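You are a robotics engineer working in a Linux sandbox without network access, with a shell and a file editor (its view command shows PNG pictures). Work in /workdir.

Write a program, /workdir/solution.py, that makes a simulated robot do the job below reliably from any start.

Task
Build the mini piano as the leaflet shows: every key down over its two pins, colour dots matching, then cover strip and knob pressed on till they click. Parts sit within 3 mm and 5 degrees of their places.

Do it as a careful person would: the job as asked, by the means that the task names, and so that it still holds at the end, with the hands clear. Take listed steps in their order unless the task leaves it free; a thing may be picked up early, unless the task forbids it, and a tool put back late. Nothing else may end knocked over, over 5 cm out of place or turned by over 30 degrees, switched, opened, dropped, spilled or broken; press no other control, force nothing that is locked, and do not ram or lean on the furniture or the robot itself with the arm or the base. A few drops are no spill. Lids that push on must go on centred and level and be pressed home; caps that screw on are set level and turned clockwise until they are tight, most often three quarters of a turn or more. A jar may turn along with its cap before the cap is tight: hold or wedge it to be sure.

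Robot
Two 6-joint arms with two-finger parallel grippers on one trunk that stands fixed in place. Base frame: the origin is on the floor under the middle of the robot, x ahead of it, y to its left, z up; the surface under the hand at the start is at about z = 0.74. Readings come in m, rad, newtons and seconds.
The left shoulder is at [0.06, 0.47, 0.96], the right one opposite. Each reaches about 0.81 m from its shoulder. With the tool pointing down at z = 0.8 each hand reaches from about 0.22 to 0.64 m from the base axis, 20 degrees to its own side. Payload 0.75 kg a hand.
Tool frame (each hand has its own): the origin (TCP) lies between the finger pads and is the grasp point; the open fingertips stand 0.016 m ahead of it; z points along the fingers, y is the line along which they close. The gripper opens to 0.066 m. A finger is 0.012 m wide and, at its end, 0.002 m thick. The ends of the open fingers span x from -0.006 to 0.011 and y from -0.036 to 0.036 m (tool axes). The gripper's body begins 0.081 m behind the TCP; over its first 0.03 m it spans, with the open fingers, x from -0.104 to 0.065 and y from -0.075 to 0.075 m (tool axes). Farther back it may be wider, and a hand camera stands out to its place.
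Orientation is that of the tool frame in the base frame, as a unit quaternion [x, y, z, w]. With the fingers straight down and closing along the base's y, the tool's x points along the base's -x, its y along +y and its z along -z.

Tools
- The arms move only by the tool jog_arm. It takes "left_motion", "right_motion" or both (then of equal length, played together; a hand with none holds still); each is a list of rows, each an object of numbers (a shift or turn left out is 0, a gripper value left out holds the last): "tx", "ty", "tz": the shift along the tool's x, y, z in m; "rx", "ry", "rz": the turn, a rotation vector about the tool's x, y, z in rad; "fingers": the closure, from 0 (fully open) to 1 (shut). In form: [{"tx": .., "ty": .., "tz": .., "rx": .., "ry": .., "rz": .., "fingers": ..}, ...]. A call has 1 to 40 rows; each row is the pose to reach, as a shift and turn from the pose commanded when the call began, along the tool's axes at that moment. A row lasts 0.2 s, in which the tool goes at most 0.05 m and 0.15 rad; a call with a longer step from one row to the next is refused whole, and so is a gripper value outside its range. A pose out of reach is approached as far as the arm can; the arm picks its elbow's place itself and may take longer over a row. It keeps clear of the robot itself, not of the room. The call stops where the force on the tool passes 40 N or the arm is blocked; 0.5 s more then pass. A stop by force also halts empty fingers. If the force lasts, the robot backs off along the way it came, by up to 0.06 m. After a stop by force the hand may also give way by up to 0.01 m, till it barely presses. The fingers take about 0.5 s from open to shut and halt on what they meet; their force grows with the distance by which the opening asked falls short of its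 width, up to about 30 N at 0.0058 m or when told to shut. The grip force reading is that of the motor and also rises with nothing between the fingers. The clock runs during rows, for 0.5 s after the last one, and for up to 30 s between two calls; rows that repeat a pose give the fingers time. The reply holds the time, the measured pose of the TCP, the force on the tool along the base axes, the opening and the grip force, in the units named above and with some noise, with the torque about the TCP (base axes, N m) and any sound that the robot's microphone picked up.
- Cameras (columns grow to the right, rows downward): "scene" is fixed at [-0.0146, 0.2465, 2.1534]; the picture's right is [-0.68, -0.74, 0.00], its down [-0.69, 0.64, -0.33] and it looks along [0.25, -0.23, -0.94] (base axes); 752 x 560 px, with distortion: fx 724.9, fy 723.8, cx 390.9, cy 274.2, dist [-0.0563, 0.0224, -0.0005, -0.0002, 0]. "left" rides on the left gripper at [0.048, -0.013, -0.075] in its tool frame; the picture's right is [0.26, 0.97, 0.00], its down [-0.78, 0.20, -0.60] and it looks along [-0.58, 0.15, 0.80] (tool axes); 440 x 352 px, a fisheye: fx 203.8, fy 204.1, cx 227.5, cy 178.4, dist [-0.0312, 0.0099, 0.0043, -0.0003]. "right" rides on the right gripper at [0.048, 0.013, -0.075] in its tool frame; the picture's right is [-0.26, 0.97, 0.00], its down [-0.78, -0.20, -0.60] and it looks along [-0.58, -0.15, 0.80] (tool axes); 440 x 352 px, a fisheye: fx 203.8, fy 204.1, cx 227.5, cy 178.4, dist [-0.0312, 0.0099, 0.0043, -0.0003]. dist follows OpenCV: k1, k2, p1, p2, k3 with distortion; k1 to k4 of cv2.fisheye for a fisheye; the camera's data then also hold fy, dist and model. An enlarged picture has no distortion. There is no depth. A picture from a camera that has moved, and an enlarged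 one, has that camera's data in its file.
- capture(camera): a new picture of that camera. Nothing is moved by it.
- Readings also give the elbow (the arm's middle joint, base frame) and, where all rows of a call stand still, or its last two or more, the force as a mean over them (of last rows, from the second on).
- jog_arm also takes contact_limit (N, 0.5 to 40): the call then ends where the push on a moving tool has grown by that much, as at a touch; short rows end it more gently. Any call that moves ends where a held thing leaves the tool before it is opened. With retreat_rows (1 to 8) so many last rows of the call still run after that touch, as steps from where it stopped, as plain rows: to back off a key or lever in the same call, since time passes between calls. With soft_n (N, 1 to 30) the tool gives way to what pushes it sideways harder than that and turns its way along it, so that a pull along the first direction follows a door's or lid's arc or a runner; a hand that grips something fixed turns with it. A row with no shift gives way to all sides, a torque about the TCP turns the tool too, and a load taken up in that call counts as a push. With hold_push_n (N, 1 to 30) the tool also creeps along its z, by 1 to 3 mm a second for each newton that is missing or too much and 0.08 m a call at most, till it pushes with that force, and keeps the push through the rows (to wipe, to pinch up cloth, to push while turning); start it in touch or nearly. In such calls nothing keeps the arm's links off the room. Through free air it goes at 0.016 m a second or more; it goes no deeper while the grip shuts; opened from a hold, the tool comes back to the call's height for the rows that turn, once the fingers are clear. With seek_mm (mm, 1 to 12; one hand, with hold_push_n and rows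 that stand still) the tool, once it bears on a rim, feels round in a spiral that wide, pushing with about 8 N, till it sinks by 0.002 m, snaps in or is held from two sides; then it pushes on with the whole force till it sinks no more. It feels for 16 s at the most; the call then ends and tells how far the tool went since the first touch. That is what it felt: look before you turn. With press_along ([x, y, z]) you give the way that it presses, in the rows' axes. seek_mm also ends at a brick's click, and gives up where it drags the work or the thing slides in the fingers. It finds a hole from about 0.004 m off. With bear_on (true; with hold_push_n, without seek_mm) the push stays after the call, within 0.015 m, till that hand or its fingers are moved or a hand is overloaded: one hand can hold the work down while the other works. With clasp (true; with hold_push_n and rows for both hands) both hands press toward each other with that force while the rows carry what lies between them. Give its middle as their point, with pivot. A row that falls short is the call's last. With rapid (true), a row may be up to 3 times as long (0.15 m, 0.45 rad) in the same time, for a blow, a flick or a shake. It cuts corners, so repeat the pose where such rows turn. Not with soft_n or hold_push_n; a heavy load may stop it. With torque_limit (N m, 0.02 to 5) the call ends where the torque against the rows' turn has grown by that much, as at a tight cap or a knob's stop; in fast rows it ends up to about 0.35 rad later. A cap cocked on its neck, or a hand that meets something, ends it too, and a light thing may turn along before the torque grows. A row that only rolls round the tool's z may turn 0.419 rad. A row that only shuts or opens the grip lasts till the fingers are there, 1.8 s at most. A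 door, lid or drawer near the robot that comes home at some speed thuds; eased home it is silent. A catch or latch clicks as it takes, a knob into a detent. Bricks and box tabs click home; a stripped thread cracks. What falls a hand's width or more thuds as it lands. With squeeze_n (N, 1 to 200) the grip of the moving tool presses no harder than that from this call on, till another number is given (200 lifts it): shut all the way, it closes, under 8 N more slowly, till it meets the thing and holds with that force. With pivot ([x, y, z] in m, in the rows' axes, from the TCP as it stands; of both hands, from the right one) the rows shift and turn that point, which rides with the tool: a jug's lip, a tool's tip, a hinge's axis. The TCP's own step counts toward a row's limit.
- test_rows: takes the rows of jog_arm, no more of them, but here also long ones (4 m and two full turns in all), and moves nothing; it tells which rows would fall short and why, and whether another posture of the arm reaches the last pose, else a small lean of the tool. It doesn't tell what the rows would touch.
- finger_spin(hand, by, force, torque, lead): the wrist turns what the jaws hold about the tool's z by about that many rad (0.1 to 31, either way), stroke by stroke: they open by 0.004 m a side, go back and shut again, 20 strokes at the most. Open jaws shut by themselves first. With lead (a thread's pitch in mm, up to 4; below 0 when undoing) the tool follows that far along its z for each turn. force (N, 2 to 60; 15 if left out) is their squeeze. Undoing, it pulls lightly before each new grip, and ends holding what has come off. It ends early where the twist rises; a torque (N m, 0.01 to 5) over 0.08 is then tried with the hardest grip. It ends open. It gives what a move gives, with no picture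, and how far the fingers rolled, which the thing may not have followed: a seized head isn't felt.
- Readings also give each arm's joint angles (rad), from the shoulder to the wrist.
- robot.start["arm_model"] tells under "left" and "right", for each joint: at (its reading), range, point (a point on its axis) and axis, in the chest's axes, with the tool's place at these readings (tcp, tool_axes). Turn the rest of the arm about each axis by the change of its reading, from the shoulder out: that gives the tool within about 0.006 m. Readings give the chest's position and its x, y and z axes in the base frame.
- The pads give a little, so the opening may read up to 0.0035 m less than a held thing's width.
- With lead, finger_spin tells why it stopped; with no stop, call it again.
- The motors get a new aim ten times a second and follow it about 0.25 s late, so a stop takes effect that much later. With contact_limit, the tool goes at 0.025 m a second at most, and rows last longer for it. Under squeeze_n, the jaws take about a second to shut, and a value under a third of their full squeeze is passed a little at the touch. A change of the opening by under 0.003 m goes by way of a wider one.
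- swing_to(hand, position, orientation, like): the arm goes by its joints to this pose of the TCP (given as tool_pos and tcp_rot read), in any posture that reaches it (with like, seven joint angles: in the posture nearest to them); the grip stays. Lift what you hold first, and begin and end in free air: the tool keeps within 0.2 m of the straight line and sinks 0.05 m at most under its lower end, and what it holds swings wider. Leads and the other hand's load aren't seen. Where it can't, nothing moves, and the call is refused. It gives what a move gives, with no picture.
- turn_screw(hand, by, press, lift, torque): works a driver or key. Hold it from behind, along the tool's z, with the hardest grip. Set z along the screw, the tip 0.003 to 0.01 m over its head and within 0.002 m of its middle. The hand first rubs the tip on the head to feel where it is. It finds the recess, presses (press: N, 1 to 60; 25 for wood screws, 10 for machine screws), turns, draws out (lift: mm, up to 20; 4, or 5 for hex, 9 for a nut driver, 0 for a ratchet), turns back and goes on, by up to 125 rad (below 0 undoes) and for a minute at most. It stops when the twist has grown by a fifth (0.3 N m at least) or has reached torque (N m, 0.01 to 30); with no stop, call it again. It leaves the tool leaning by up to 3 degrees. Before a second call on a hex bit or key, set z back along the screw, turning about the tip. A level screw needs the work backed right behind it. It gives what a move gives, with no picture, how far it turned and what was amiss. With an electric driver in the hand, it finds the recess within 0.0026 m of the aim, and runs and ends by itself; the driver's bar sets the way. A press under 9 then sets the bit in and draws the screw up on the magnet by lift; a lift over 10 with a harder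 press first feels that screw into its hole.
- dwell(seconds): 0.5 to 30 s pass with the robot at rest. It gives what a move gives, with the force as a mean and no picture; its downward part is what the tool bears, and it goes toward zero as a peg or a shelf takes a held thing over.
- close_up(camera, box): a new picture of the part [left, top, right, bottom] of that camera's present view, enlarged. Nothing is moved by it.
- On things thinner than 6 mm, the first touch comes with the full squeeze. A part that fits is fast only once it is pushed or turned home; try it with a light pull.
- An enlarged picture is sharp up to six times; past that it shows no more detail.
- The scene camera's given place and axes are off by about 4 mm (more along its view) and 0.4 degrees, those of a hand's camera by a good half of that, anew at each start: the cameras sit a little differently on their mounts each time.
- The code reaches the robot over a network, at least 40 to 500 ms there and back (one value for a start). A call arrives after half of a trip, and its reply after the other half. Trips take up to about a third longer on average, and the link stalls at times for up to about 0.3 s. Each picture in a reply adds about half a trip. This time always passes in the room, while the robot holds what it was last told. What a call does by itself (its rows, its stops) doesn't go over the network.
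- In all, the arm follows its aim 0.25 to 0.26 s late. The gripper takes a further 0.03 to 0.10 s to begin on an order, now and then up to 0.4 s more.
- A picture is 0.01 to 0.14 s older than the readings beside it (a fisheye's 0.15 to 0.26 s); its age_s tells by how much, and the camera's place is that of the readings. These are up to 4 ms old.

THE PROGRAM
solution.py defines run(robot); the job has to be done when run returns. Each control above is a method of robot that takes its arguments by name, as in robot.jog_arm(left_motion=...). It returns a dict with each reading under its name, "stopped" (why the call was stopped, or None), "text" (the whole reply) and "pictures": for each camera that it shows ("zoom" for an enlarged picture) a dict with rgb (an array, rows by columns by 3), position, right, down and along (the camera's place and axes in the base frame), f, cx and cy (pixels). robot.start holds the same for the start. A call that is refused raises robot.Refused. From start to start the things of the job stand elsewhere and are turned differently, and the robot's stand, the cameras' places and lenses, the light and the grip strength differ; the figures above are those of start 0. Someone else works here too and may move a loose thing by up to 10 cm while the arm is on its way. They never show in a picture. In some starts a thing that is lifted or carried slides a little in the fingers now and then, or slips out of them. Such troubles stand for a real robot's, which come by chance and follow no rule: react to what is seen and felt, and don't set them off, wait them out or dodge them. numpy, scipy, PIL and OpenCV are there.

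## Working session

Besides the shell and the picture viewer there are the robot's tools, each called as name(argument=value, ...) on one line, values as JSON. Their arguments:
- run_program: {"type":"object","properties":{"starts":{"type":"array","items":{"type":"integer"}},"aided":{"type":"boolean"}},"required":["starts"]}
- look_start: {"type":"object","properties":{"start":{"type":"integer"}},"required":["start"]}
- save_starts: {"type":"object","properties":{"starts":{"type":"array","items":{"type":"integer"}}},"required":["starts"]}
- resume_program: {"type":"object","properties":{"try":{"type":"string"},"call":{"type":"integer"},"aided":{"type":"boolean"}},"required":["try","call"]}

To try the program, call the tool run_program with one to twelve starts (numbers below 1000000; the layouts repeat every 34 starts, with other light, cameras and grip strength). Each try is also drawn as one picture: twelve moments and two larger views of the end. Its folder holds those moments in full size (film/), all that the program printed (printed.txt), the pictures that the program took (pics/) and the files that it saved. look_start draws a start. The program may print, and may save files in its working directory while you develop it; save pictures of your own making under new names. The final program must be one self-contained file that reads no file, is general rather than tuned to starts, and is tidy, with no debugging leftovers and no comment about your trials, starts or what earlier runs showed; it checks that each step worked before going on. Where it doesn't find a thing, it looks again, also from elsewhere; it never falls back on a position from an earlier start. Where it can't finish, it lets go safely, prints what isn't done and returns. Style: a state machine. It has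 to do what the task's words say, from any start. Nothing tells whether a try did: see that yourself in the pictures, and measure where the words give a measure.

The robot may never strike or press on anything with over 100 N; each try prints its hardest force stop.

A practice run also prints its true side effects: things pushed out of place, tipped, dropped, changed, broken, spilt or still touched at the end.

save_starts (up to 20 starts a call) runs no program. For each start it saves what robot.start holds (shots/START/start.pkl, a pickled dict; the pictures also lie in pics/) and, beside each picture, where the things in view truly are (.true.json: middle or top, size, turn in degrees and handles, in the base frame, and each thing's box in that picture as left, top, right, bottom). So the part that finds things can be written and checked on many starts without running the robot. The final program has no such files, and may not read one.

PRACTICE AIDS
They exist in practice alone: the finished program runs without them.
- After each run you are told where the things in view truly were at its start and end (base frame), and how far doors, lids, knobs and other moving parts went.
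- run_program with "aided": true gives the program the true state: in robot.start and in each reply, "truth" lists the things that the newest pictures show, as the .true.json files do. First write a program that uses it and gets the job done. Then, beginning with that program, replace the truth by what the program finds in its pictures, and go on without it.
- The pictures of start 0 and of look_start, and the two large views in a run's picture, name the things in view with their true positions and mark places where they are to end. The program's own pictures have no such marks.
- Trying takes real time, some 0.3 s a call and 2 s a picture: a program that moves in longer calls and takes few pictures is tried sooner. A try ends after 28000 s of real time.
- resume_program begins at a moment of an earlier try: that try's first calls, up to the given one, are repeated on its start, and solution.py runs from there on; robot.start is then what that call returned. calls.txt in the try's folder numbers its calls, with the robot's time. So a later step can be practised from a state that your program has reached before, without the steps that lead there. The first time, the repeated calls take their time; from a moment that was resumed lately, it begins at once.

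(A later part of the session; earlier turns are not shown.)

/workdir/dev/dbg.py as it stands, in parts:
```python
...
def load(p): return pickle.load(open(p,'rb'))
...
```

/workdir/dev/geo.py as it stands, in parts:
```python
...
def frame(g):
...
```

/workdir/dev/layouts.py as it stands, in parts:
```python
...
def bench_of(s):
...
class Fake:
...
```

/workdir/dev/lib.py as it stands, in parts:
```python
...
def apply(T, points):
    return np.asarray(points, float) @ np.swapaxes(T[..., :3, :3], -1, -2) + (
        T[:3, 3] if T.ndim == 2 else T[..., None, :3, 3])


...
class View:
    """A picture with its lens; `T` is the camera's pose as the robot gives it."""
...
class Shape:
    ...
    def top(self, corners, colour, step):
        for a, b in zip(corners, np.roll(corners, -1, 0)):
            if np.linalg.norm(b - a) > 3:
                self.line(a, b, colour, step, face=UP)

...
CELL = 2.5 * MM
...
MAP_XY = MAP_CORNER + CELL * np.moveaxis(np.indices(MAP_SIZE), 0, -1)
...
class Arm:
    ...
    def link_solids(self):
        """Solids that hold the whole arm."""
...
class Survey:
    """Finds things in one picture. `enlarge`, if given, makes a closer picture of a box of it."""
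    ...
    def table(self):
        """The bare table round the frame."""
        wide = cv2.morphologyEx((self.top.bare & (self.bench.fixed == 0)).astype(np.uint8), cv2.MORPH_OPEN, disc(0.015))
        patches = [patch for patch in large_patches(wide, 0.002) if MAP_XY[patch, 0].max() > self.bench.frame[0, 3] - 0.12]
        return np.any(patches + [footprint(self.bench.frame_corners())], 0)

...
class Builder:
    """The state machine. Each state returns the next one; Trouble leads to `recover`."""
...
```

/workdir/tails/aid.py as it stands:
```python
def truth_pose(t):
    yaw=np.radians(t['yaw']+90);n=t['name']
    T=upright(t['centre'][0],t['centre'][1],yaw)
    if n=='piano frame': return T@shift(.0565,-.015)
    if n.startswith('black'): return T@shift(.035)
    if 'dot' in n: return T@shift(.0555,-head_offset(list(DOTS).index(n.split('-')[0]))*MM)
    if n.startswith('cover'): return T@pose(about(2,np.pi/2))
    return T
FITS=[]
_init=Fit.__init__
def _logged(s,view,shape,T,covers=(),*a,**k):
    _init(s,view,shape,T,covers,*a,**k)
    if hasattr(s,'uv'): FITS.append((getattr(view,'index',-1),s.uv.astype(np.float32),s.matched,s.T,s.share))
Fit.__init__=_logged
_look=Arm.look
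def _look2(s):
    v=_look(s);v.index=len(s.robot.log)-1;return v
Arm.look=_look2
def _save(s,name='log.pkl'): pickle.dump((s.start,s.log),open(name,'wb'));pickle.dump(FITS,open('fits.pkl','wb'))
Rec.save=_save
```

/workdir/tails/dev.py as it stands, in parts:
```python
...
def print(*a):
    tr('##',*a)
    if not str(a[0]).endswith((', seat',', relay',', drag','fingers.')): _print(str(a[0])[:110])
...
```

```bash
cd /workdir && cat src/80_builder.py
```

```text
# ---------------------------------------------------------------- the job

PARKING = {'left': (0.3, 0.48, 1.0), 'right': (0.3, -0.48, 1.0)}
ASIDE = (0.3, -0.2, 1.03)
SQUEEZE = 20
EMPTY_OPENING = 5 * MM
AT_REST = np.array([0.0015, 0.0015, 0.001, 0.005, 0.005, 0.012])
IN_HAND = np.array([0.0006, 0.0004, 0.0004, 0.004, 0.004, 0.005])
SLIDE = np.array([0.012, 0.001, 0.007, 0, 0.32, 0.04])
SEATED = np.array([0.0006, 0.0006, 0.0008, 0.01, 0.008, 0.006])
ASKEW = np.array([0.004, 0.004, 0.011, 0, 0.16, 0.04])
PIN_PLAY, ON_PINS, SEAT_PLAY = 2.2 * MM, 10 * MM, np.array([3, 3, 6]) * MM
PART_SLACK = (0.003, 0.003, 0.002, 0.03, 0.03, 0.03)
MOST_HANDLINGS, MOST_TROUBLES, MOST_SURVEYS, MOST_TRIMS = 9, 30, 3, 24


def squared_up(held, grip):
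    """How a part will sit once the fingers have shut on it, and by how much it may be turned from that.

    The pads centre it and turn it square, but a slanted grip may also jam as it is.
    """
    turn_to = lambda tip: np.cross((0, 1, 0), tip[:3, 1] * np.sign(tip[1, 1]))
    tip, slant = inverse(held), turn_to(grip) / 2
    middle = shift(tip[0, 3], grip[1, 3], tip[2, 3])
    return held @ shift(*tip[:3, 3]) @ pose(turn_matrix(turn_to(tip) - slant)) @ inverse(middle), np.abs(slant)


class Builder:
    """The state machine. Each state returns the next one; Trouble leads to `recover`."""

    def __init__(self, robot):
        self.robot, self.bench = robot, Bench()
        self.arms = [Arm(robot, 'right'), Arm(robot, 'left')]
        self.out = self.arms[::-1]
        self.arm = self.plan = self.part = None
        self.gripped = self.held = self.part_here = self.frame_here = self.seat = None
        self.mapped = False
        self.troubles = self.vain_surveys = 0

    def run(self):
        state = self.survey
        while state is not None:
            try:
                state = state()
            except (Trouble, self.robot.Refused) as trouble:
                print('Trouble in %s: %s' % (state.__name__, trouble))
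                self.troubles += 1
                if state == self.finish:
                    break
                state = self.recover if self.troubles < MOST_TROUBLES else self.finish
        undone = [part.name for part in self.bench.missing()]
        print('Not fitted: %s.' % ', '.join(undone) if undone else 'The piano is built.')

    # ---- helpers

    def park(self, but=None):
        for arm in [arm for arm in self.out if arm is not but]:
            travel(self.bench, arm, hand_down(PARKING[arm.side], np.pi), exact=False, opening=FULL_OPENING)
            self.out.remove(arm)

    def go(self, arm, T, **how):
        """Takes one hand out over the table, with the other parked."""
        self.park(but=arm)
        self.arm, self.out = arm, [arm]
        if self.held is None:
            travel(self.bench, arm, T, opening=FULL_OPENING, **how)
        else:
            travel(self.bench, arm, T, self.part, self.held, **how)

    def scene_survey(self):
        view = View(self.robot.capture(camera='scene')['pictures']['scene'])
        enlarge = lambda box: View(self.robot.close_up(camera='scene', box=box)['pictures']['zoom'])
        covers = [planes @ view.T for arm in self.arms for planes in arm.link_solids()]
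        return Survey(self.bench, view, view.T, covers, enlarge)

    def hand_survey(self, arm, view=None):
        return Survey(self.bench, view or arm.look(), arm.camera(), arm.finger_solids())

    def looks(self):
        """Surveys of the table from one place after another."""
        bench, right = self.bench, self.arms[0]
        self.park()
        yield self.scene_survey()
        self.go(right, hand_down(ASIDE, np.pi), exact=False)
        yield self.scene_survey()
        if bench.frame is None:
            yield self.hand_survey(right)
            return
        points = bench.frame[:3, 3] + grid([-0.15, 0.07], [-0.4, -0.2, 0, 0.2, 0.4], [0])
        points[:, 0] = np.maximum(points[:, 0], BASE_PLATE_X + 0.09)
        seen = cv2.blur(bench.seen.astype(np.float32), (80, 80))[cells(*points.T[:2])]
        for point in points[np.lexsort((points[:, 1], (seen + 0.25).round()))]:
            arm = self.arms[int(point[1] > bench.frame[1, 3] + 0.1)]
            self.calibrate(arm)
            T, cost = viewpoints(bench, arm, point, 0.28)
            if np.isfinite(cost.min()):
                self.go(arm, T[np.argmin(cost + np.abs(wrap(yaw_of(T) - yaw_of(arm.tip()))) / 4)])
                yield self.hand_survey(arm)

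    def calibrate(self, arm):
        """Finds the arm's errors from four unlike views of the frame."""
        if arm.calibrated:
            return
        bench, good, tips_found = self.bench, 0, False
        T, cost = viewpoints(bench, arm, apply(bench.frame, FRAME_MIDDLE), 0.21)
        postures = np.nan_to_num(arm.solve(T))
        cost += np.abs(postures[:, 5]) / 4
        for _ in range(6):
            best = cost.argmin()
            self.go(arm, T[best])
            view = arm.look()
            tips_found = tips_found or arm.find_fingertips(view)
            guess = inverse(arm.camera()) @ bench.frame
            fit = search(view, bench.piano(), guess, (0, 0, 0, 0.17, 0.17, 0.14), [0.02] * 3 + [0.1] * 3,
                         arm.finger_solids(), inverse(guess)[:3, 3], (8, 5, 3, 2, 2))
            if fit.share > 0.55:
                arm.calibrate(fit, bench.frame)
                good += 1
            if good == 4:
                break
            cost += 2.5 * np.exp(-(((postures - postures[best])[:, 3:] / (0.6, 0.8, 1.3)) ** 2).sum(1))
        if good < 2:
            bench.frame = None
            raise Trouble('the %s hand does not see the frame' % arm.side)
        arm.calibrated = True

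    def sight(self, view, span):
        """Fits the part at rest, within `span` of where it was last seen."""
        arm, to_camera = self.arm, inverse(self.arm.camera())
        covers = arm.finger_solids() + self.bench.empty_frame.solids_at(to_camera @ self.bench.frame)
        ranges = span * np.array([1, 1, 0.4, 0, 0, 0 if isinstance(self.part, Knob) else 7])
        return search(view, self.part.shape, to_camera @ self.part_here, ranges, AT_REST + ranges / 2, covers)

    def follow_part(self):
        fit = self.sight(self.arm.look(), 0)
        if fit.share < 0.4:
            raise Trouble('the %s is not under the hand' % self.part.name)
        self.part_here = self.arm.camera() @ fit.T

    def follow_load(self, view, play=np.zeros(6)):
        """Measures how the part sits in the fingers: as when it was gripped, unless it has plainly slid."""
        arm, shape = self.arm, self.part.shape
        if arm.opening < EMPTY_OPENING:
            raise Trouble('the %s is not in the fingers' % self.part.name)
        guess, covers, tip = inverse(arm.mount) @ self.gripped, arm.finger_solids(), inverse(self.gripped)[:3, 3]
        fit = search(view, shape, guess, play, IN_HAND + play / 2, covers, tip)
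        slid = search(view, shape, guess, SLIDE, IN_HAND + SLIDE / 2.5, covers, tip)
        if refutes(view, shape, slid, fit, covers):
            print('The %s has slid in the fingers.' % self.part.name)
            fit, self.gripped = slid, arm.mount @ slid.T
        if fit.share < 0.35:
            raise Trouble('the %s is not to be seen in the fingers' % self.part.name)
        self.held = arm.mount @ fit.T
        return fit

    def follow_frame(self, view, covers, span=0.0, without=None):
        arm = self.arm
        fit = search(view, self.bench.piano(without), inverse(arm.camera()) @ self.frame_here,
                     (span, span, span / 3, 0, 0, 4 * span), [0.002 + span / 4] * 3 + [0.01 + span] * 3,
                     arm.finger_solids() + covers)
        if fit.share > 0.45:
            self.frame_here = arm.camera() @ fit.T
        return fit

    def hole_errors(self, seat, span=0.0):
        """Where the held part's holes stand from their places, along the frame's axes."""
        view = self.arm.look()
        covers = self.part.shape.solids_at(self.follow_load(view).T)
        if all(self.follow_frame(view, covers, wide).share <= 0.45 for wide in (span, span + 0.012)):
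            return None
        return apply(inverse(self.frame_here) @ self.arm.tip() @ self.held - seat, self.part.holes)

    def fitted_pose(self, span):
        """The pose in the frame of the part just fitted: on its seat, unless it plainly stands askew."""
        shape, view = self.part.shape, self.arm.look()
        frame = self.follow_frame(view, shape.solids_at(inverse(self.arm.camera()) @ self.frame_here @ self.seat), span)
        covers = self.arm.finger_solids() + self.bench.piano().solids_at(frame.T)
        fit = search(view, shape, frame.T @ self.seat, np.zeros(6), SEATED, covers)
        askew = search(view, shape, frame.T @ self.seat @ shift(z=0.009), ASKEW, SEATED + ASKEW / 1.5, covers)
        fit = askew if refutes(view, shape, askew, fit, covers) else fit
        return inverse(frame.T) @ fit.T if min(fit.share, frame.share) > 0.4 else None

    def let_go(self):
        arm = self.arm
        arm.set_fingers(min(FULL_OPENING, arm.opening + 6 * MM))
        self.held = None
        arm.move_joints(arm.raised(arm.q, 0.035), pace=0.008, exact=False, free=False)
        arm.move_joints(arm.raised(arm.q, 0.025), opening=FULL_OPENING)

    # ---- states

    def survey(self):
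        """Looks until the frame and all loose parts are found."""
        bench = self.bench
        for look in self.looks():
            if bench.frame is not None or look.find_frame():
                if not self.mapped:
                    look.map_surroundings()
                    self.mapped = True
                look.find_parts()
                if not bench.unfound():
                    return self.choose
        bench.false_spots.clear()
        self.vain_surveys += 1
        return self.choose

    def choose(self):
        """Picks the next part, the arm and the grip."""
        bench = self.bench
        if not bench.missing():
            return self.finish
        parts = [part for part in bench.due() if part.pose is not None and part.handlings < MOST_HANDLINGS]
        parts.sort(key=lambda part: part is not self.part)
        self.plan = next_plan(bench, self.arms, parts) if bench.frame is not None else None
        if self.plan is None:
            for part in bench.due():
                part.pose = None
            self.vain_surveys += bool(parts)
            return self.survey if self.vain_surveys < MOST_SURVEYS else self.finish
        if not self.plan.arm.calibrated:
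            self.calibrate(self.plan.arm)
            return self.choose
        self.part = self.plan.part
        self.part.pose = self.plan.source
        self.part.handlings += 1
        print('%s: %s arm, %s' % (self.part.name, self.plan.arm.side, self.plan.way))
        return self.approach

    def approach(self):
        """Hovers over the part and makes sure that it is there."""
        arm, part, bench = self.plan.arm, self.part, self.bench
        self.go(arm, shift(z=HOVER) @ part.pose @ self.plan.grip)
        self.part_here, view = part.pose, arm.look()
        fit = self.sight(view, 0.016)
        if fit.share < 0.55:
            spot, part.pose = apply(part.pose, part.middle), None
            self.hand_survey(arm, view).find_parts()
            if part.pose is not None:
                return self.choose
            bench.false_spots.append(spot)
            return self.survey
        off = twist_between(part.pose @ shift(*part.middle), arm.camera() @ fit.T @ shift(*part.middle))
        if np.hypot(*off[:2]) > 0.012 or abs(off[5]) > 0.1:
            part.pose = level(arm.camera() @ fit.T)
            return self.choose
        arm.calibrate(fit, part.pose, PART_SLACK)
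        self.part_here = arm.camera() @ fit.T
        return self.drag if self.plan.way == 'drag' else self.grasp

    def grasp(self):
        """Comes down on the part, grips it and lifts it."""
        arm, part, plan = self.arm, self.part, self.plan
        arm.move(shift(z=part.height - plan.grip[2, 3] + 0.012) @ self.part_here @ plan.grip, opening=plan.opening)
        self.follow_part()
        for tries in range(6):
            arm.move(self.part_here @ plan.grip, pace=0.006, free=False, insist=True)
            self.follow_part()
            off = (inverse(self.part_here) @ arm.tip() - plan.grip)[:3, 3]
            if np.all(np.abs(off) < (np.array([3, 2.5, 1.3]) + 0.2 * tries) * MM):
                break
        if not -3 * MM < off[2] < 3.5 * MM:
            raise Trouble('the fingers do not get down round the %s' % part.name)
        held = inverse(arm.tip()) @ self.part_here
        arm.set_fingers(0, squeeze_n=SQUEEZE)
        if arm.opening < EMPTY_OPENING:
            raise Trouble('the fingers missed the %s' % part.name)
        self.held, slant = squared_up(held, plan.grip)
        self.gripped = self.held
        outward = BASE_PLATE_X + 0.015 - apply(self.part_here, part.corners)[:, 0].min()
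        if outward > 0:
            arm.move(shift(z=6 * MM) @ arm.tip(), pace=0.006, exact=False, free=False)
            arm.move(shift(x=outward) @ arm.tip(), pace=0.008, free=False)
        arm.move_joints(arm.raised(arm.q, HOVER), pace=0.012)
        self.bench.bare |= grown(footprint(apply(part.pose, part.corners)), 0.015) * (self.bench.fixed == 0) > 0
        self.follow_load(arm.look(), np.r_[np.array([1, 1.5, 1]) * MM + 0.006 * slant.sum(), slant])
        self.gripped = self.held
        return self.line_up if plan.way == 'seat' else self.set_down

    def drag(self):
        """Slides the part along the table under the fingertips."""
        arm, part, plan = self.arm, self.part, self.plan
        start = self.part_here @ plan.grip
        arm.move(shift(z=0.012) @ start)
        self.follow_part()
        start, end = self.part_here @ plan.grip, plan.goal @ inverse(part.pose) @ self.part_here @ plan.grip
        arm.move(shift(z=-5 * MM) @ start, pace=0.004, free=False)
        steps = int(np.linalg.norm(end[:3, 3] - start[:3, 3]) / 0.04) + 1
        for step in range(1, steps + 1):
            arm.move(shift(z=-5 * MM) @ nudge(start, twist_between(start, end) * step / steps), pace=0.005, free=False)
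        arm.move_joints(arm.raised(arm.q, HOVER), pace=0.012)
        part.pose = plan.goal
        return self.check_spot

    def can_reach(self, goal):
        T = goal @ inverse(self.held)
        return np.all(self.arm.allows(self.arm.solve(np.array([T, shift(z=HOVER) @ T])), 0.3))

    def set_down(self):
        """Puts the held part on a free spot of the table."""
        arm, part, bench = self.arm, self.part, self.bench
        grips = np.array([(inverse(self.held), arm.opening + 8 * MM, 0)], GRIP)
        goal = self.plan.goal
        if self.plan.way != 'relay' or np.isinf(grip_costs(arm, part, goal, grips, bench.heights(part))[0][0]):
            plan = cheapest(Relay(bench, self.arms, part).plans(arm, grips, arm.tip()[None], 0))
            goal = plan.goal if plan else level(part.pose)
        self.go(arm, shift(z=HOVER) @ goal @ inverse(self.held))
        self.follow_load(arm.look())
        arm.move(shift(z=0.012) @ goal @ inverse(self.held), pace=0.015)
        arm.move(shift(z=-2 * MM) @ goal @ inverse(self.held), pace=0.005, free=False)
        part.pose = level(arm.tip() @ self.held)
        self.let_go()
        return self.check_spot

    def check_spot(self):
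        """Notes where a part has come to lie."""
        self.part_here = self.part.pose
        fit = self.sight(self.arm.look(), 0.012)
        self.part.pose = level(self.arm.camera() @ fit.T) if fit.share > 0.55 else None
        return self.survey if self.part.pose is None else self.choose

    def line_up(self):
        """Brings the held part over its seat, and finds the frame there."""
        arm, part, bench = self.arm, self.part, self.bench
        seats = [turn for turn in part.seat @ part.turns if self.can_reach(bench.frame @ turn)]
        if not seats:
            return self.set_down
        self.seat = min(seats, key=lambda seat: abs(wrap(yaw_of(bench.frame @ seat) - yaw_of(self.plan.goal))))
        self.frame_here = bench.frame
        self.go(arm, shift(z=HOVER) @ bench.frame @ self.seat @ inverse(self.held))
        if self.hole_errors(self.seat, 0.008) is None:
            return self.find_frame_again
        off = twist_between(bench.frame @ shift(*FRAME_MIDDLE), self.frame_here @ shift(*FRAME_MIDDLE))
        if np.hypot(*off[:2]) > 8 * MM or abs(off[5]) > 0.04:
            bench.frame = level(self.frame_here)
        return self.lower

    def find_frame_again(self):
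        """Draws the load back and looks for the frame from above."""
        arm = self.arm
        self.troubles += 1
        arm.move_joints(arm.raised(arm.q, 0.04), exact=False)
        for aside in (0.3, 0.3):
            arm.move_joints(arm.q + (aside * np.sign(arm.shoulder[1, 3]), 0, 0, 0, 0, 0), exact=False)
            if self.scene_survey().find_frame():
                return self.line_up if self.troubles < MOST_TROUBLES else self.set_down
        return self.set_down

    def lower(self):
        """Lowers the part over its pins, lining it up at each stage; where it catches, it goes back a stage."""
        arm, part = self.arm, self.part
        stage = tries = 0
        for _ in range(MOST_TRIMS):
            gripped = self.gripped
            fingertips = apply(inverse(self.held), rectangle(-0.005, 0.005, -part.width / 2, part.width / 2, 0))
            lowest = max(part.stages[-1], part.guard + 1 * MM - fingertips[:, 2].min())
            height = max(part.stages[stage], lowest)
            arm.trim(self.frame_here @ shift(z=height) @ self.seat @ inverse(self.held), apply(self.held, part.holes),
                     pace=0.005 if stage else 0.012, free=stage == 0, insist=True)
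            errors = self.hole_errors(self.seat)
            if errors is None:
                raise Trouble('the frame is not to be seen under the %s' % part.name)
            aside, down = np.abs(errors[:, :2]).max(), stage == 0 or errors[:, 2].max() < height + 3 * MM
            if down and aside < (PIN_PLAY if height < ON_PINS else (0.75 + 0.15 * tries) * MM):
                if stage and height < lowest + 2 * MM:
                    return self.press if part.clicks else self.release
                stage, tries = stage + 1, 0
            elif stage and (aside > PIN_PLAY or tries > 2 or self.gripped is not gripped):
                stage, tries = stage - 1, 0
            else:
                tries += 1
        raise Trouble('the %s does not go over its pins' % part.name)

    def press(self):
        """Presses the part on, a little more each time, till it clicks."""
        arm, part = self.arm, self.part
        T = self.frame_here @ self.seat @ inverse(self.held)
        arm.clicked = False
        for depth in (1, 3, 5, 7, 9, 12):
            arm.move(shift(z=-depth * MM) @ T, pace=0.004, free=False)
            if arm.clicked:
                arm.move(T, pace=0.004, free=False)
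                return self.release
        raise Trouble('the %s does not click' % part.name)

    def release(self):
        self.let_go()
        return self.check_seat

    def check_seat(self):
        """Sees whether the part is down on its seat; in doubt, also from the side."""
        arm, part = self.arm, self.part
        part.pose = None
        for aside in (0, 0.16, -0.32):
            if aside:
                arm.move_joints(arm.q + (aside * np.sign(arm.shoulder[1, 3]), 0, 0, 0, 0, 0))
            fitted = self.fitted_pose(0.008 if aside else 0.004)
            if fitted is not None and np.all(np.abs(apply(fitted - self.seat, part.holes)) < SEAT_PLAY):
                part.placed, self.vain_surveys = True, 0
                return self.choose
            if fitted is not None:
                part.pose, self.part_here = self.bench.frame @ fitted, self.frame_here @ fitted
        print('The %s is not down on its seat.' % part.name)
        part.handlings += 1
        if part.pose is None or part.handlings > MOST_HANDLINGS:
            part.pose = None
            return self.survey
        return self.grasp

    def recover(self):
        """Rises clear, then puts down what is still held, or takes stock anew."""
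        arm = self.arm
        if arm is None or arm not in self.out:
            return self.survey
        if self.plan is not None:
            self.plan.part.distrust(self.plan.grip)
        if self.held is not None and arm.opening > EMPTY_OPENING:
            arm.move_joints(arm.raised(arm.q, np.clip(TABLE_Z + 0.12 - arm.tip()[2, 3], 0.01, 0.06)), pace=0.01, free=False)
            return self.set_down
        self.let_go()
        if self.part is not None and not self.part.placed:
            self.part.pose = None
        return self.survey

    def finish(self):
        """Lets go of anything still held, on the table, and takes the hands clear."""
        if self.held is not None:
            goal = level(self.part.pose) @ inverse(self.held)
            self.go(self.arm, shift(z=HOVER) @ goal)
            self.arm.move(goal, pace=0.006, free=False)
            self.let_go()
        self.park()


def run(robot):
    Builder(robot).run()
```

```bash
cd /workdir && cat tails/dev.py build.py dev/ed.py tmp/smoke.py tmp/smoke2.py tmp/plan1.py tmp/wall.py dev/layouts.py; nproc; free -g
```

```text
import pickle,time,traceback,functools
np.set_printoptions(precision=1,suppress=True,linewidth=200)
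_T=open('trace.txt','w');LOG=[];FITS=[];_now=[0]
def tr(*a): _T.write('[%d] %.0fs '%(len(LOG)-1,_now[0])+' '.join(map(str,a))+'\n');_T.flush()
_print=print
def print(*a):
    tr('##',*a)
    if not str(a[0]).endswith((', seat',', relay',', drag','fingers.')): _print(str(a[0])[:110])
def _small(r): return {a:({c:{**p,'rgb':cv2.imencode('.jpg',np.asarray(p['rgb']),[1,97])[1]} for c,p in b.items()} if a=='pictures' and b else b) for a,b in r.items()}
class Rec:
    def __init__(s,robot): s.robot=robot;s.start=robot.start;s.Refused=robot.Refused
    def __getattr__(s,n):
        def f(**k):
            r=getattr(s.robot,n)(**k); LOG.append((n,k,_small(r)));_now[0]=r.get('t',_now[0])
            x=[l for l in r.get('text','').split('\n') if l.startswith(('heard','stopped')) or 'short by' in l]
            if x and n!='test_rows': tr('!!',x)
            return r
        return f
_vi=View.__init__
def _vi2(s,p): _vi(s,p);s.index=len(LOG)-1
View.__init__=_vi2
_search=search
def search(view,*a,**k):
    f=_search(view,*a,**k)
    if hasattr(f,'uv'): FITS.append((view.index,f.uv.astype(np.float32),f.matched,f.T,f.share))
    return f
def _wrap(cls,name,post):
    g=getattr(cls,name)
    @functools.wraps(g)
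    def f(s,*a,**k):
        pre={n:getattr(s,n,None) for n in ('held','part_here','frame_here','errors','mount','q')};r=g(s,*a,**k);post(s,r,pre,*a);return r
    setattr(cls,name,f)
def _tw(a,b): return twist_between(a,b)*1e3
_wrap(Builder,'sight',lambda s,f,p,*a:tr(' sight %.2f/%d'%(f.share,f.count),_tw(s.part_here,s.arm.camera()@f.T),'tip',(inverse(s.arm.camera()@f.T)@s.arm.tip()-s.plan.grip)[:3,3]*1e3))
_wrap(Builder,'follow_load',lambda s,f,p,*a:tr(' load %.2f/%d'%(f.share,f.count),_tw(p['held'],s.held),'at',inverse(s.held)[:3,3]*1e3,'w %.1f'%(s.arm.opening*1e3)))
_wrap(Builder,'follow_frame',lambda s,f,p,*a:tr(' frame %.2f/%d'%(f.share,f.count),_tw(p['frame_here'],s.arm.camera()@f.T)))
_wrap(Builder,'hole_errors',lambda s,e,p,*a:tr(' ERR',None if e is None else e.ravel()*1e3))
_wrap(Arm,'find_fingertips',lambda s,e,p,*a:tr(' tips',e,_tw(inverse(p['mount']),inverse(s.mount))))
_wrap(Arm,'calibrate',lambda s,e,p,f,T,*a:tr(' cal %.2f'%f.share,_tw(T,s.tip(errors=p['errors'])@s.mount@f.T),'->',_tw(T,s.camera()@f.T)))
_ref=refutes
def refutes(view,shape,new,old,covers):
    a,b=support(view,shape,new.T,old.T,covers),support(view,shape,old.T,new.T,covers)
    if a>3 or old.share<.6: tr('  rival %d:%d %.2f:%.2f'%(a,b,new.share,old.share),_tw(old.T,new.T))
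    return _ref(view,shape,new,old,covers)
MOVES=[]
_wrap(Arm,'move_joints',lambda s,e,p,goal,*a:MOVES.append((len(LOG)-1,s.side,p['q'],goal,s.q)))
_wrap(Survey,'find_parts',lambda s,e,p:tr(' unfound',[q.name for q in s.bench.unfound()]))
_wrap(Survey,'measure',lambda s,e,p,v,c,sh,*a:tr('   meas %d %.2f'%(len(sh.edges),e[0]),e[1][:2,3]*1e3))
def _state(s,r,p):
    if r: tr('->',r.__name__,*(['cost %.1f grip'%s.plan.cost,s.plan.grip[:3,3]*1e3,'z',s.plan.grip[:3,2]*10,'x',np.sign(s.plan.grip[0,0]),'src',s.plan.source[:2,3]*1e3,'goal',s.plan.goal[:2,3]*1e3] if r.__name__=='approach' else []))
    if r and HOOK: HOOK(s,r)
HOOK=None
for _n in [n for n in 'survey choose approach grasp drag set_down check_spot line_up find_frame_again lower press release check_seat recover inspect right_part unstick finish'.split() if hasattr(Builder,n)]: _wrap(Builder,_n,_state)
def _dump(robot):
    L=LOG
    pickle.dump((robot.start,L),open('log.pkl','wb'));pickle.dump(FITS,open('fits.pkl','wb'));pickle.dump(MOVES,open('moves.pkl','wb'))
MOST_TROUBLES=12
def _guard(name):
    g=getattr(Builder,name)
    @functools.wraps(g)
    def f(s):
        try: return g(s)
        except (Trouble,s.robot.Refused): raise
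        except Exception as e:
            tr('CRASH',traceback.format_exc());raise Trouble('CRASH '+repr(e))
    setattr(Builder,name,f)
for _n in [n for n in 'survey choose approach grasp drag set_down check_spot line_up find_frame_again lower press release check_seat recover inspect right_part unstick finish'.split() if hasattr(Builder,n)]: _guard(_n)
def run(robot):
    try: Builder(Rec(robot)).run()
    except Exception: _print(''.join(traceback.format_exc().splitlines(True)[-7:]))
    _print('t %.0f cpu %.0f calls %d mem %d'%(_now[0],time.process_time(),len(LOG),__import__('resource').getrusage(0).ru_maxrss/1e3));_dump(robot)
import sys,glob
parts=[open(f).read().strip('\n') for f in sorted(glob.glob('/workdir/src/*.py'))]
text='\n\n\n'.join(parts)+'\n'
open('/workdir/dev/lib.py','w').write(text)
for t in sys.argv[1:]: text+='\n\n'+open(t).read()
open('/workdir/solution.py','w').write(text)
compile(text,'solution.py','exec')
def edit(p,*pairs):
    s=open('/workdir/'+p).read()
    for a,b in zip(pairs[::2],pairs[1::2]):
        assert s.count(a)==1,(p,a,s.count(a));s=s.replace(a,b)
    open('/workdir/'+p,'w').write(s)
def between(p,a,b,new):
    s=open('/workdir/'+p).read();i=s.index(a);j=s.index(b,i) if b else len(s);open('/workdir/'+p,'w').write(s[:i]+new+s[j:])
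# smoke test: kinematic fake robot, pictures replayed from a log (nearest posture). python3 tmp/smoke.py RUN maxcalls
import sys,os,pickle,glob,importlib.util,numpy as np,cv2
d=sorted(glob.glob('/workdir/runs/%s*'%sys.argv[1]))[0];st,log=pickle.load(open(d+'/log.pkl','rb'))
os.makedirs('/workdir/tmp/smoke',exist_ok=True);os.chdir('/workdir/tmp/smoke')
sp=importlib.util.spec_from_file_location('S','/workdir/solution.py');S=importlib.util.module_from_spec(sp);sp.loader.exec_module(S)
class Done(BaseException): pass
class R:
    class Refused(Exception): pass
    start=st;i=0;n=0
    def __getattr__(s,name):
        def f(**k):
            s.n+=1
            if s.n>int(sys.argv[2]): raise Done
            key=lambda n,k:(n,k.get('camera'),k.get('hand'),'left_motion' in k)
            order=list(range(s.i,len(log)))+list(range(s.i))
            j=next(j for j in order if key(log[j][0],log[j][1])==key(name,k))
            if j-s.i<4 and j>=s.i: s.i=j+1
            r=dict(log[j][2])
            if r.get('pictures'): r['pictures']={c:{**p,'rgb':cv2.imdecode(p['rgb'],1)} for c,p in r['pictures'].items()}
            return r
        return f
try: S.run(R())
except Done: print('smoke done')
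# calls every state once on replayed replies, with fits forced good or bad; only looks for crashes
import sys,os,pickle,glob,importlib.util,numpy as np,cv2,traceback
d=sorted(glob.glob('/workdir/runs/019_start4'))[0];st,log=pickle.load(open(d+'/log.pkl','rb'))
os.chdir('/workdir/tmp/smoke')
sp=importlib.util.spec_from_file_location('S','/workdir/solution.py');S=importlib.util.module_from_spec(sp);sp.loader.exec_module(S)
class R:
    class Refused(Exception): pass
    start=st;i=0
    def __getattr__(s,name):
        def f(**k):
            key=lambda n,k:(n,k.get('camera'),k.get('hand'),'left_motion' in k)
            order=list(range(s.i,len(log)))+list(range(s.i))
            j=next((j for j in order if key(log[j][0],log[j][1])==key(name,k)),s.i)
            r=dict(log[j][2])
            if r.get('pictures'): r['pictures']={c:{**p,'rgb':cv2.imdecode(p['rgb'],1)} for c,p in r['pictures'].items()}
            return r
        return f
r=R();B=S.Builder(r);B.scene_survey().find_frame() or sys.exit('no frame');B.scene_survey().find_parts()
for a in B.arms: a.calibrated=True
S.Arm.posture=lambda s,T:s.solve(T) if s.allows(s.solve(T)) else s.q+.01
F=S.Fit.__init__
for good in (True,False):
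  def init(s,*a,**k):
    F(s,*a,**k);s.share=.9 if good else .1
  S.Fit.__init__=init
  for name in sys.argv[1:]:
    r.i=66
    P=B.bench.parts[0];P.placed=False;P.handlings=0;P.pose=P.pose if P.pose is not None else keep;keep=P.pose
    B.choose();B.arm=B.plan.arm;B.out=[B.arm];B.arm.read(log[66][2] if 'right_joint angles' in log[66][2] else log[67][2])
    B.held=B.gripped=S.inverse(B.plan.grip);B.part_here=B.part.pose;B.frame_here=B.bench.frame;B.seat=B.part.seat
    try: x=getattr(B,name)();print(good,name,'->',x and x.__name__)
    except S.Trouble as e: print(good,name,'Trouble',e)
    except Exception: traceback.print_exc()
import sys,time; sys.path.insert(0,'/workdir/dev')
from layouts import *
for s in map(int,sys.argv[1:]):
    B=bench_of(s);R=Fake(load('shots/%d/start.pkl'%s));arms=[Arm(R,'right'),Arm(R,'left')];out=[];t0=time.time();n=0
    for p in B.parts:
        if p.pose is None: p.placed=True
    while B.missing():
        due=[p for p in B.due() if p.handlings<5];due.sort(key=lambda p:-p.handlings)
        P=next_plan(B,arms,due) if due else None
        if P is None: out.append('STUCK '+B.due()[0].name);B.due()[0].placed=True;continue
        p=P.part;p.handlings+=1;c=P.grip[:3,1];n+=1
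        if P.way!='seat' or P.cost>2.5 or P.arm.side=='left': out.append('%s%s:%s%.0f%s'%(P.arm.side[0].upper(),P.way[0],p.name[:3],P.cost,'/%.1f,%.1f'%(abs(c[2]),abs(c[0])) if abs(c[1])<.999 and P.way!='drag' else ''))
        if P.way=='seat': p.placed=True
        else: p.pose=P.goal
    print(s,n,'%.0fs'%(time.time()-t0),' '.join(out),flush=True)
import resource; print('mem',resource.getrusage(0).ru_maxrss/1e3)
import sys; sys.path.insert(0,'/workdir/dev')
from layouts import *
ims=[]
for tag in sys.argv[1:]:
    d,st,log=load_run(tag);R=Fake(st);B=Builder(R)
    for i,e in enumerate(log):
        if e[0]=='capture' and e[1]['camera']=='scene': break
        if 'left_joint angles' in e[2]: [a.read(e[2]) for a in B.arms]
    v=picture(log[i]);S=Survey(B.bench,v,v.T,[p@v.T for a in B.arms for p in a.link_solids()]);S.find_frame();S.map_surroundings()
    uv=v.pixels(apply(inverse(v.T),np.dstack([MAP_XY,np.full(MAP_SIZE,TABLE_Z+.015)])));im=sample(v.rgb,uv).copy();m=im.copy()
    m[S.table()]=m[S.table()]//2+(0,100,0);m[B.bench.fixed>.5]=m[B.bench.fixed>.5]//2+(120,0,0);m[~S.top.seen]//=3
    ims+=[im[::-1,::-1].copy(),m[::-1,::-1].copy()];print(tag,B.bench.frame[:2,3],MAP_XY[S.table()].min(0),MAP_XY[S.table()].max(0))
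save('/workdir/tmp/b.png',tile(ims,2))
import json
from dbg import *
exec(open('/workdir/tails/aid.py').read().split('FITS')[0])
def things(s):
    tr=[]
    for cam in ('scene','left','right'):
        for t in json.load(open('/workdir/shots/%d/pics/000_%s.true.json'%(s,cam)))['things']:
            if not any(t['name']==u['name'] and t['centre']==u['centre'] for u in tr): tr.append(t)
    return tr
def bench_of(s):
    tr=things(s);B=Bench();f=[t for t in tr if 'frame' in t['name']]
    if f: B.frame=truth_pose(f[0])
    else:
        st=load('/workdir/shots/%d/start.pkl'%s);v=View(st['pictures']['scene']);red=TopView(v,v.T,.046);red=red.red()
        k=(stamp([(-78,78,81,126),(-78,78,-126,-111),(72,80,-110,80)],0));sc=cv2.filter2D(red,-1,k)
        c=max([(x,y) for x in (.363,.413,.463) for y in (-.082,-.132,-.182,-.232)],key=lambda c:grown(sc,.008)[cells(*np.array(c))]);B.frame=upright(c[0]+.0565,c[1]-.015,0)
    bl=sorted([t for t in tr if t['name'].startswith('black')],key=lambda t:-t['centre'][1])
    for p in B.parts:
        m=[bl.pop(0)] if p.step==0 and bl else [t for t in tr if t['name'].split('-')[0].replace('volume ','').split()[0]==p.name.split()[0] and p.step]
        p.pose=truth_pose(m[0]) if m else None
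    cx,cy=B.frame[:2,3]-(.0565,-.015);X,Y=np.moveaxis(MAP_XY,-1,0)
    B.fixed=np.maximum(B.fixed,(Y<cy-.55)*1.);B.fixed=np.maximum(B.fixed,np.clip((X-cx-.225)*1.6,0,.26)*(abs(Y-cy)<.24))
    B.bare=(B.fixed==0)&(Y<.3)
    return B
class Fake:
    def __init__(s,st): s.start=st
2
               total        used        free      shared  buff/cache   available
Mem:               3           0           3           0           0           3
Swap:              0           0           0
```

```bash
cd /workdir && cp -r src src_ctx6 && cat dev/dbg.py && cat > tmp/wall2.py <<'E'
import sys; sys.path.insert(0,'/workdir/dev')
from layouts import *
for s in range(34):
    st=load('shots/%d/start.pkl'%s);B=Builder(Fake(st));B.bench.frame=bench_of(s).frame
    v=View(st['pictures']['scene']);S=Survey(B.bench,v,v.T,[p@v.T for a in B.arms for p in a.link_solids()])
    t=MAP_XY[S.table()];cx,cy=B.bench.frame[:2,3]-(.0565,-.015)
    y0,x1=t[:,1].min(),t[:,0].max()
    X,Y=np.moveaxis(MAP_XY,-1,0)
    a=(S.top.seen&(Y<y0)&(Y>y0-.03)&(X<x1)&(X>.2)).sum()*CELL**2/.03;b=(S.top.seen&(X>x1)&(X<x1+.03)&(Y>y0)&(Y<.4)).sum()*CELL**2/.03
    print(s,'wall y %.3f found %.3f seen len %.2f | back %.3f (rel %.3f) seen len %.2f'%(cy-.55,y0,a,x1,x1-cx,b),'miny parts %.3f'%min(apply(p.pose,p.corners)[:,1].min() for p in bench_of(s).parts if p.pose is not None))
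E
python3 tmp/wall2.py
```

```text
import sys,pickle; sys.path.insert(0,'/workdir/dev')
from lib import *
np.set_printoptions(precision=1,suppress=True,linewidth=200)
def draw(view,fits=(),scale=2,gain=.7,covers=()):
    im=(255*(view.rgb/255)**gain).astype(np.uint8)
    if covers:
        g=grid(np.linspace(-1.2,1.2,300),np.linspace(-1,1,250));a=np.linalg.norm(g,axis=1,keepdims=True)+1e-9;P=np.c_[g/a*np.sin(a),np.cos(a)]*.3
        uv=view.pixels(P[hidden(P,np.zeros(3),covers)]);uv=uv[view.shows(uv)].round().astype(int);im[uv[:,1],uv[:,0],2]=160
    im=cv2.resize(im,None,fx=scale,fy=scale,interpolation=cv2.INTER_CUBIC)
    for f,col in zip(fits,[(0,255,255),(0,255,0),(255,255,0)]*9):
        if not hasattr(f,'uv'): continue
        for u,ok in zip(f.uv,f.matched): cv2.circle(im,tuple(np.round(((u+.5)*scale-.5)*8).astype(int)),8,col if ok else (255,0,255),-1,cv2.LINE_AA,3)
    return im
def save(path,rgb): cv2.imwrite(path,np.ascontiguousarray(rgb[:,:,::-1]))
def tile(ims,cols):
    ims=list(ims);ims+=[0*ims[0]]*(-len(ims)%cols);return np.vstack([np.hstack(ims[i:i+cols]) for i in range(0,len(ims),cols)])
def load(p): return pickle.load(open(p,'rb'))
def load_run(tag):
    import glob
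    d=sorted(glob.glob('/workdir/runs/%s*'%tag))[0];st,log=load(d+'/log.pkl')
    return d,st,log
def picture(entry):
    p=dict(list(entry[2]['pictures'].values())[0])
    if p['rgb'].ndim<3: p['rgb']=cv2.imdecode(p['rgb'],1)
    return View(p)
0 wall y -0.732 found -0.597 seen len 0.00 | back 0.897 (rel 0.534) seen len 0.00 miny parts -0.657
1 wall y -0.682 found -0.682 seen len 0.36 | back 0.897 (rel 0.484) seen len 0.00 miny parts -0.550
2 wall y -0.782 found -0.573 seen len 0.00 | back 0.897 (rel 0.484) seen len 0.00 miny parts -0.638
3 wall y -0.632 found -0.632 seen len 0.64 | back 0.897 (rel 0.434) seen len 0.00 miny parts -0.538
4 wall y -0.682 found -0.677 seen len 0.60 | back 0.897 (rel 0.434) seen len 0.00 miny parts -0.561
5 wall y -0.782 found -0.785 seen len 0.55 | back 0.897 (rel 0.434) seen len 0.00 miny parts -0.671
6 wall y -0.732 found -0.737 seen len 0.22 | back 0.897 (rel 0.434) seen len 0.00 miny parts -0.597
7 wall y -0.632 found -0.635 seen len 0.45 | back 0.897 (rel 0.434) seen len 0.00 miny parts -0.538
8 wall y -0.732 found -0.735 seen len 0.19 | back 0.897 (rel 0.434) seen len 0.00 miny parts -0.580
9 wall y -0.632 found -0.620 seen len 0.70 | back 0.897 (rel 0.434) seen len 0.00 miny parts -0.508
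10 wall y -0.632 found -0.627 seen len 0.18 | back 0.897 (rel 0.484) seen len 0.00 miny parts -0.453
11 wall y -0.782 found -0.797 seen len 0.20 | back 0.897 (rel 0.484) seen len 0.00 miny parts -0.622
12 wall y -0.632 found -0.632 seen len 0.56 | back 0.897 (rel 0.434) seen len 0.00 miny parts -0.517
13 wall y -0.732 found -0.737 seen len 0.27 | back 0.897 (rel 0.434) seen len 0.00 miny parts -0.615
14 wall y -0.682 found -0.685 seen len 0.12 | back 0.897 (rel 0.484) seen len 0.00 miny parts -0.551
15 wall y -0.632 found -0.617 seen len 0.58 | back 0.897 (rel 0.434) seen len 0.00 miny parts -0.551
16 wall y -0.632 found -0.625 seen len 0.53 | back 0.897 (rel 0.434) seen len 0.00 miny parts -0.546
17 wall y -0.632 found -0.627 seen len 0.04 | back 0.897 (rel 0.434) seen len 0.00 miny parts -0.454
18 wall y -0.732 found -0.725 seen len 0.64 | back 0.897 (rel 0.434) seen len 0.00 miny parts -0.621
19 wall y -0.632 found -0.642 seen len 0.64 | back 0.897 (rel 0.434) seen len 0.00 miny parts -0.523
20 wall y -0.732 found -0.740 seen len 0.58 | back 0.897 (rel 0.434) seen len 0.00 miny parts -0.643
21 wall y -0.682 found -0.680 seen len 0.26 | back 0.897 (rel 0.434) seen len 0.00 miny parts -0.546
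22 wall y -0.632 found -0.765 seen len 0.41 | back 0.897 (rel 0.534) seen len 0.00 miny parts -0.408
23 wall y -0.682 found -0.680 seen len 0.38 | back 0.897 (rel 0.484) seen len 0.00 miny parts -0.569
24 wall y -0.682 found -0.675 seen len 0.42 | back 0.887 (rel 0.524) seen len 0.00 miny parts -0.581
25 wall y -0.682 found -0.680 seen len 0.31 | back 0.897 (rel 0.434) seen len 0.00 miny parts -0.563
26 wall y -0.632 found -0.637 seen len 0.64 | back 0.897 (rel 0.434) seen len 0.00 miny parts -0.531
27 wall y -0.682 found -0.682 seen len 0.45 | back 0.897 (rel 0.484) seen len 0.00 miny parts -0.551
28 wall y -0.682 found -0.667 seen len 0.44 | back 0.892 (rel 0.479) seen len 0.00 miny parts -0.571
29 wall y -0.632 found -0.627 seen len 0.43 | back 0.897 (rel 0.434) seen len 0.00 miny parts -0.452
30 wall y -0.632 found -0.630 seen len 0.41 | back 0.897 (rel 0.434) seen len 0.00 miny parts -0.507
31 wall y -0.682 found -0.693 seen len 0.33 | back 0.897 (rel 0.484) seen len 0.00 miny parts -0.550
32 wall y -0.732 found -0.725 seen len 0.33 | back 0.897 (rel 0.484) seen len 0.00 miny parts -0.557
33 wall y -0.732 found -0.728 seen len 0.05 | back 0.897 (rel 0.434) seen len 0.00 miny parts -0.546
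```

```bash
cd /workdir && ls runs/ | tail -40 | tr '\n' ' ' && python3 tmp/wall.py 019_start22 019_start0 020_start41 && python3 -c "
import cv2;i=cv2.imread('/workdir/tmp/b.png');print(i.shape)"; grep -n "unfound" runs/019_start0/trace.txt | head
```

```text
009_start4 009_start9 010_start4 011_start4 011_start9 012_start4 013_start4 014_start4 015_start4 016_start12 016_start19 016_start21 016_start24 016_start28 016_start3 016_start33 016_start7 017_start4 018_start0 018_start10 018_start17 018_start22 018_start28 018_start33 018_start4 018_start7 019_start0 019_start10 019_start22 019_start28 019_start4 019_start7 020_start34 020_start37 020_start41 020_start44 020_start51 020_start56 020_start58 020_start62 019_start22 [ 0.4 -0.1] [ 0.2 -0.6] [0.9 0.6]
019_start0 [ 0.4 -0.2] [ 0.2 -0.7] [0.9 0.6]
020_start41 [ 0.5 -0.1] [ 0.2 -0.6] [0.9 0.6]
(960, 1200, 3)
22:[28] 11s  unfound ['teal key']
23:[34] 39s  unfound ['teal key']
30:[46] 87s  unfound []
42:[59] 120s  unfound []
54:[71] 151s  unfound []
241:[243] 486s  unfound []
```

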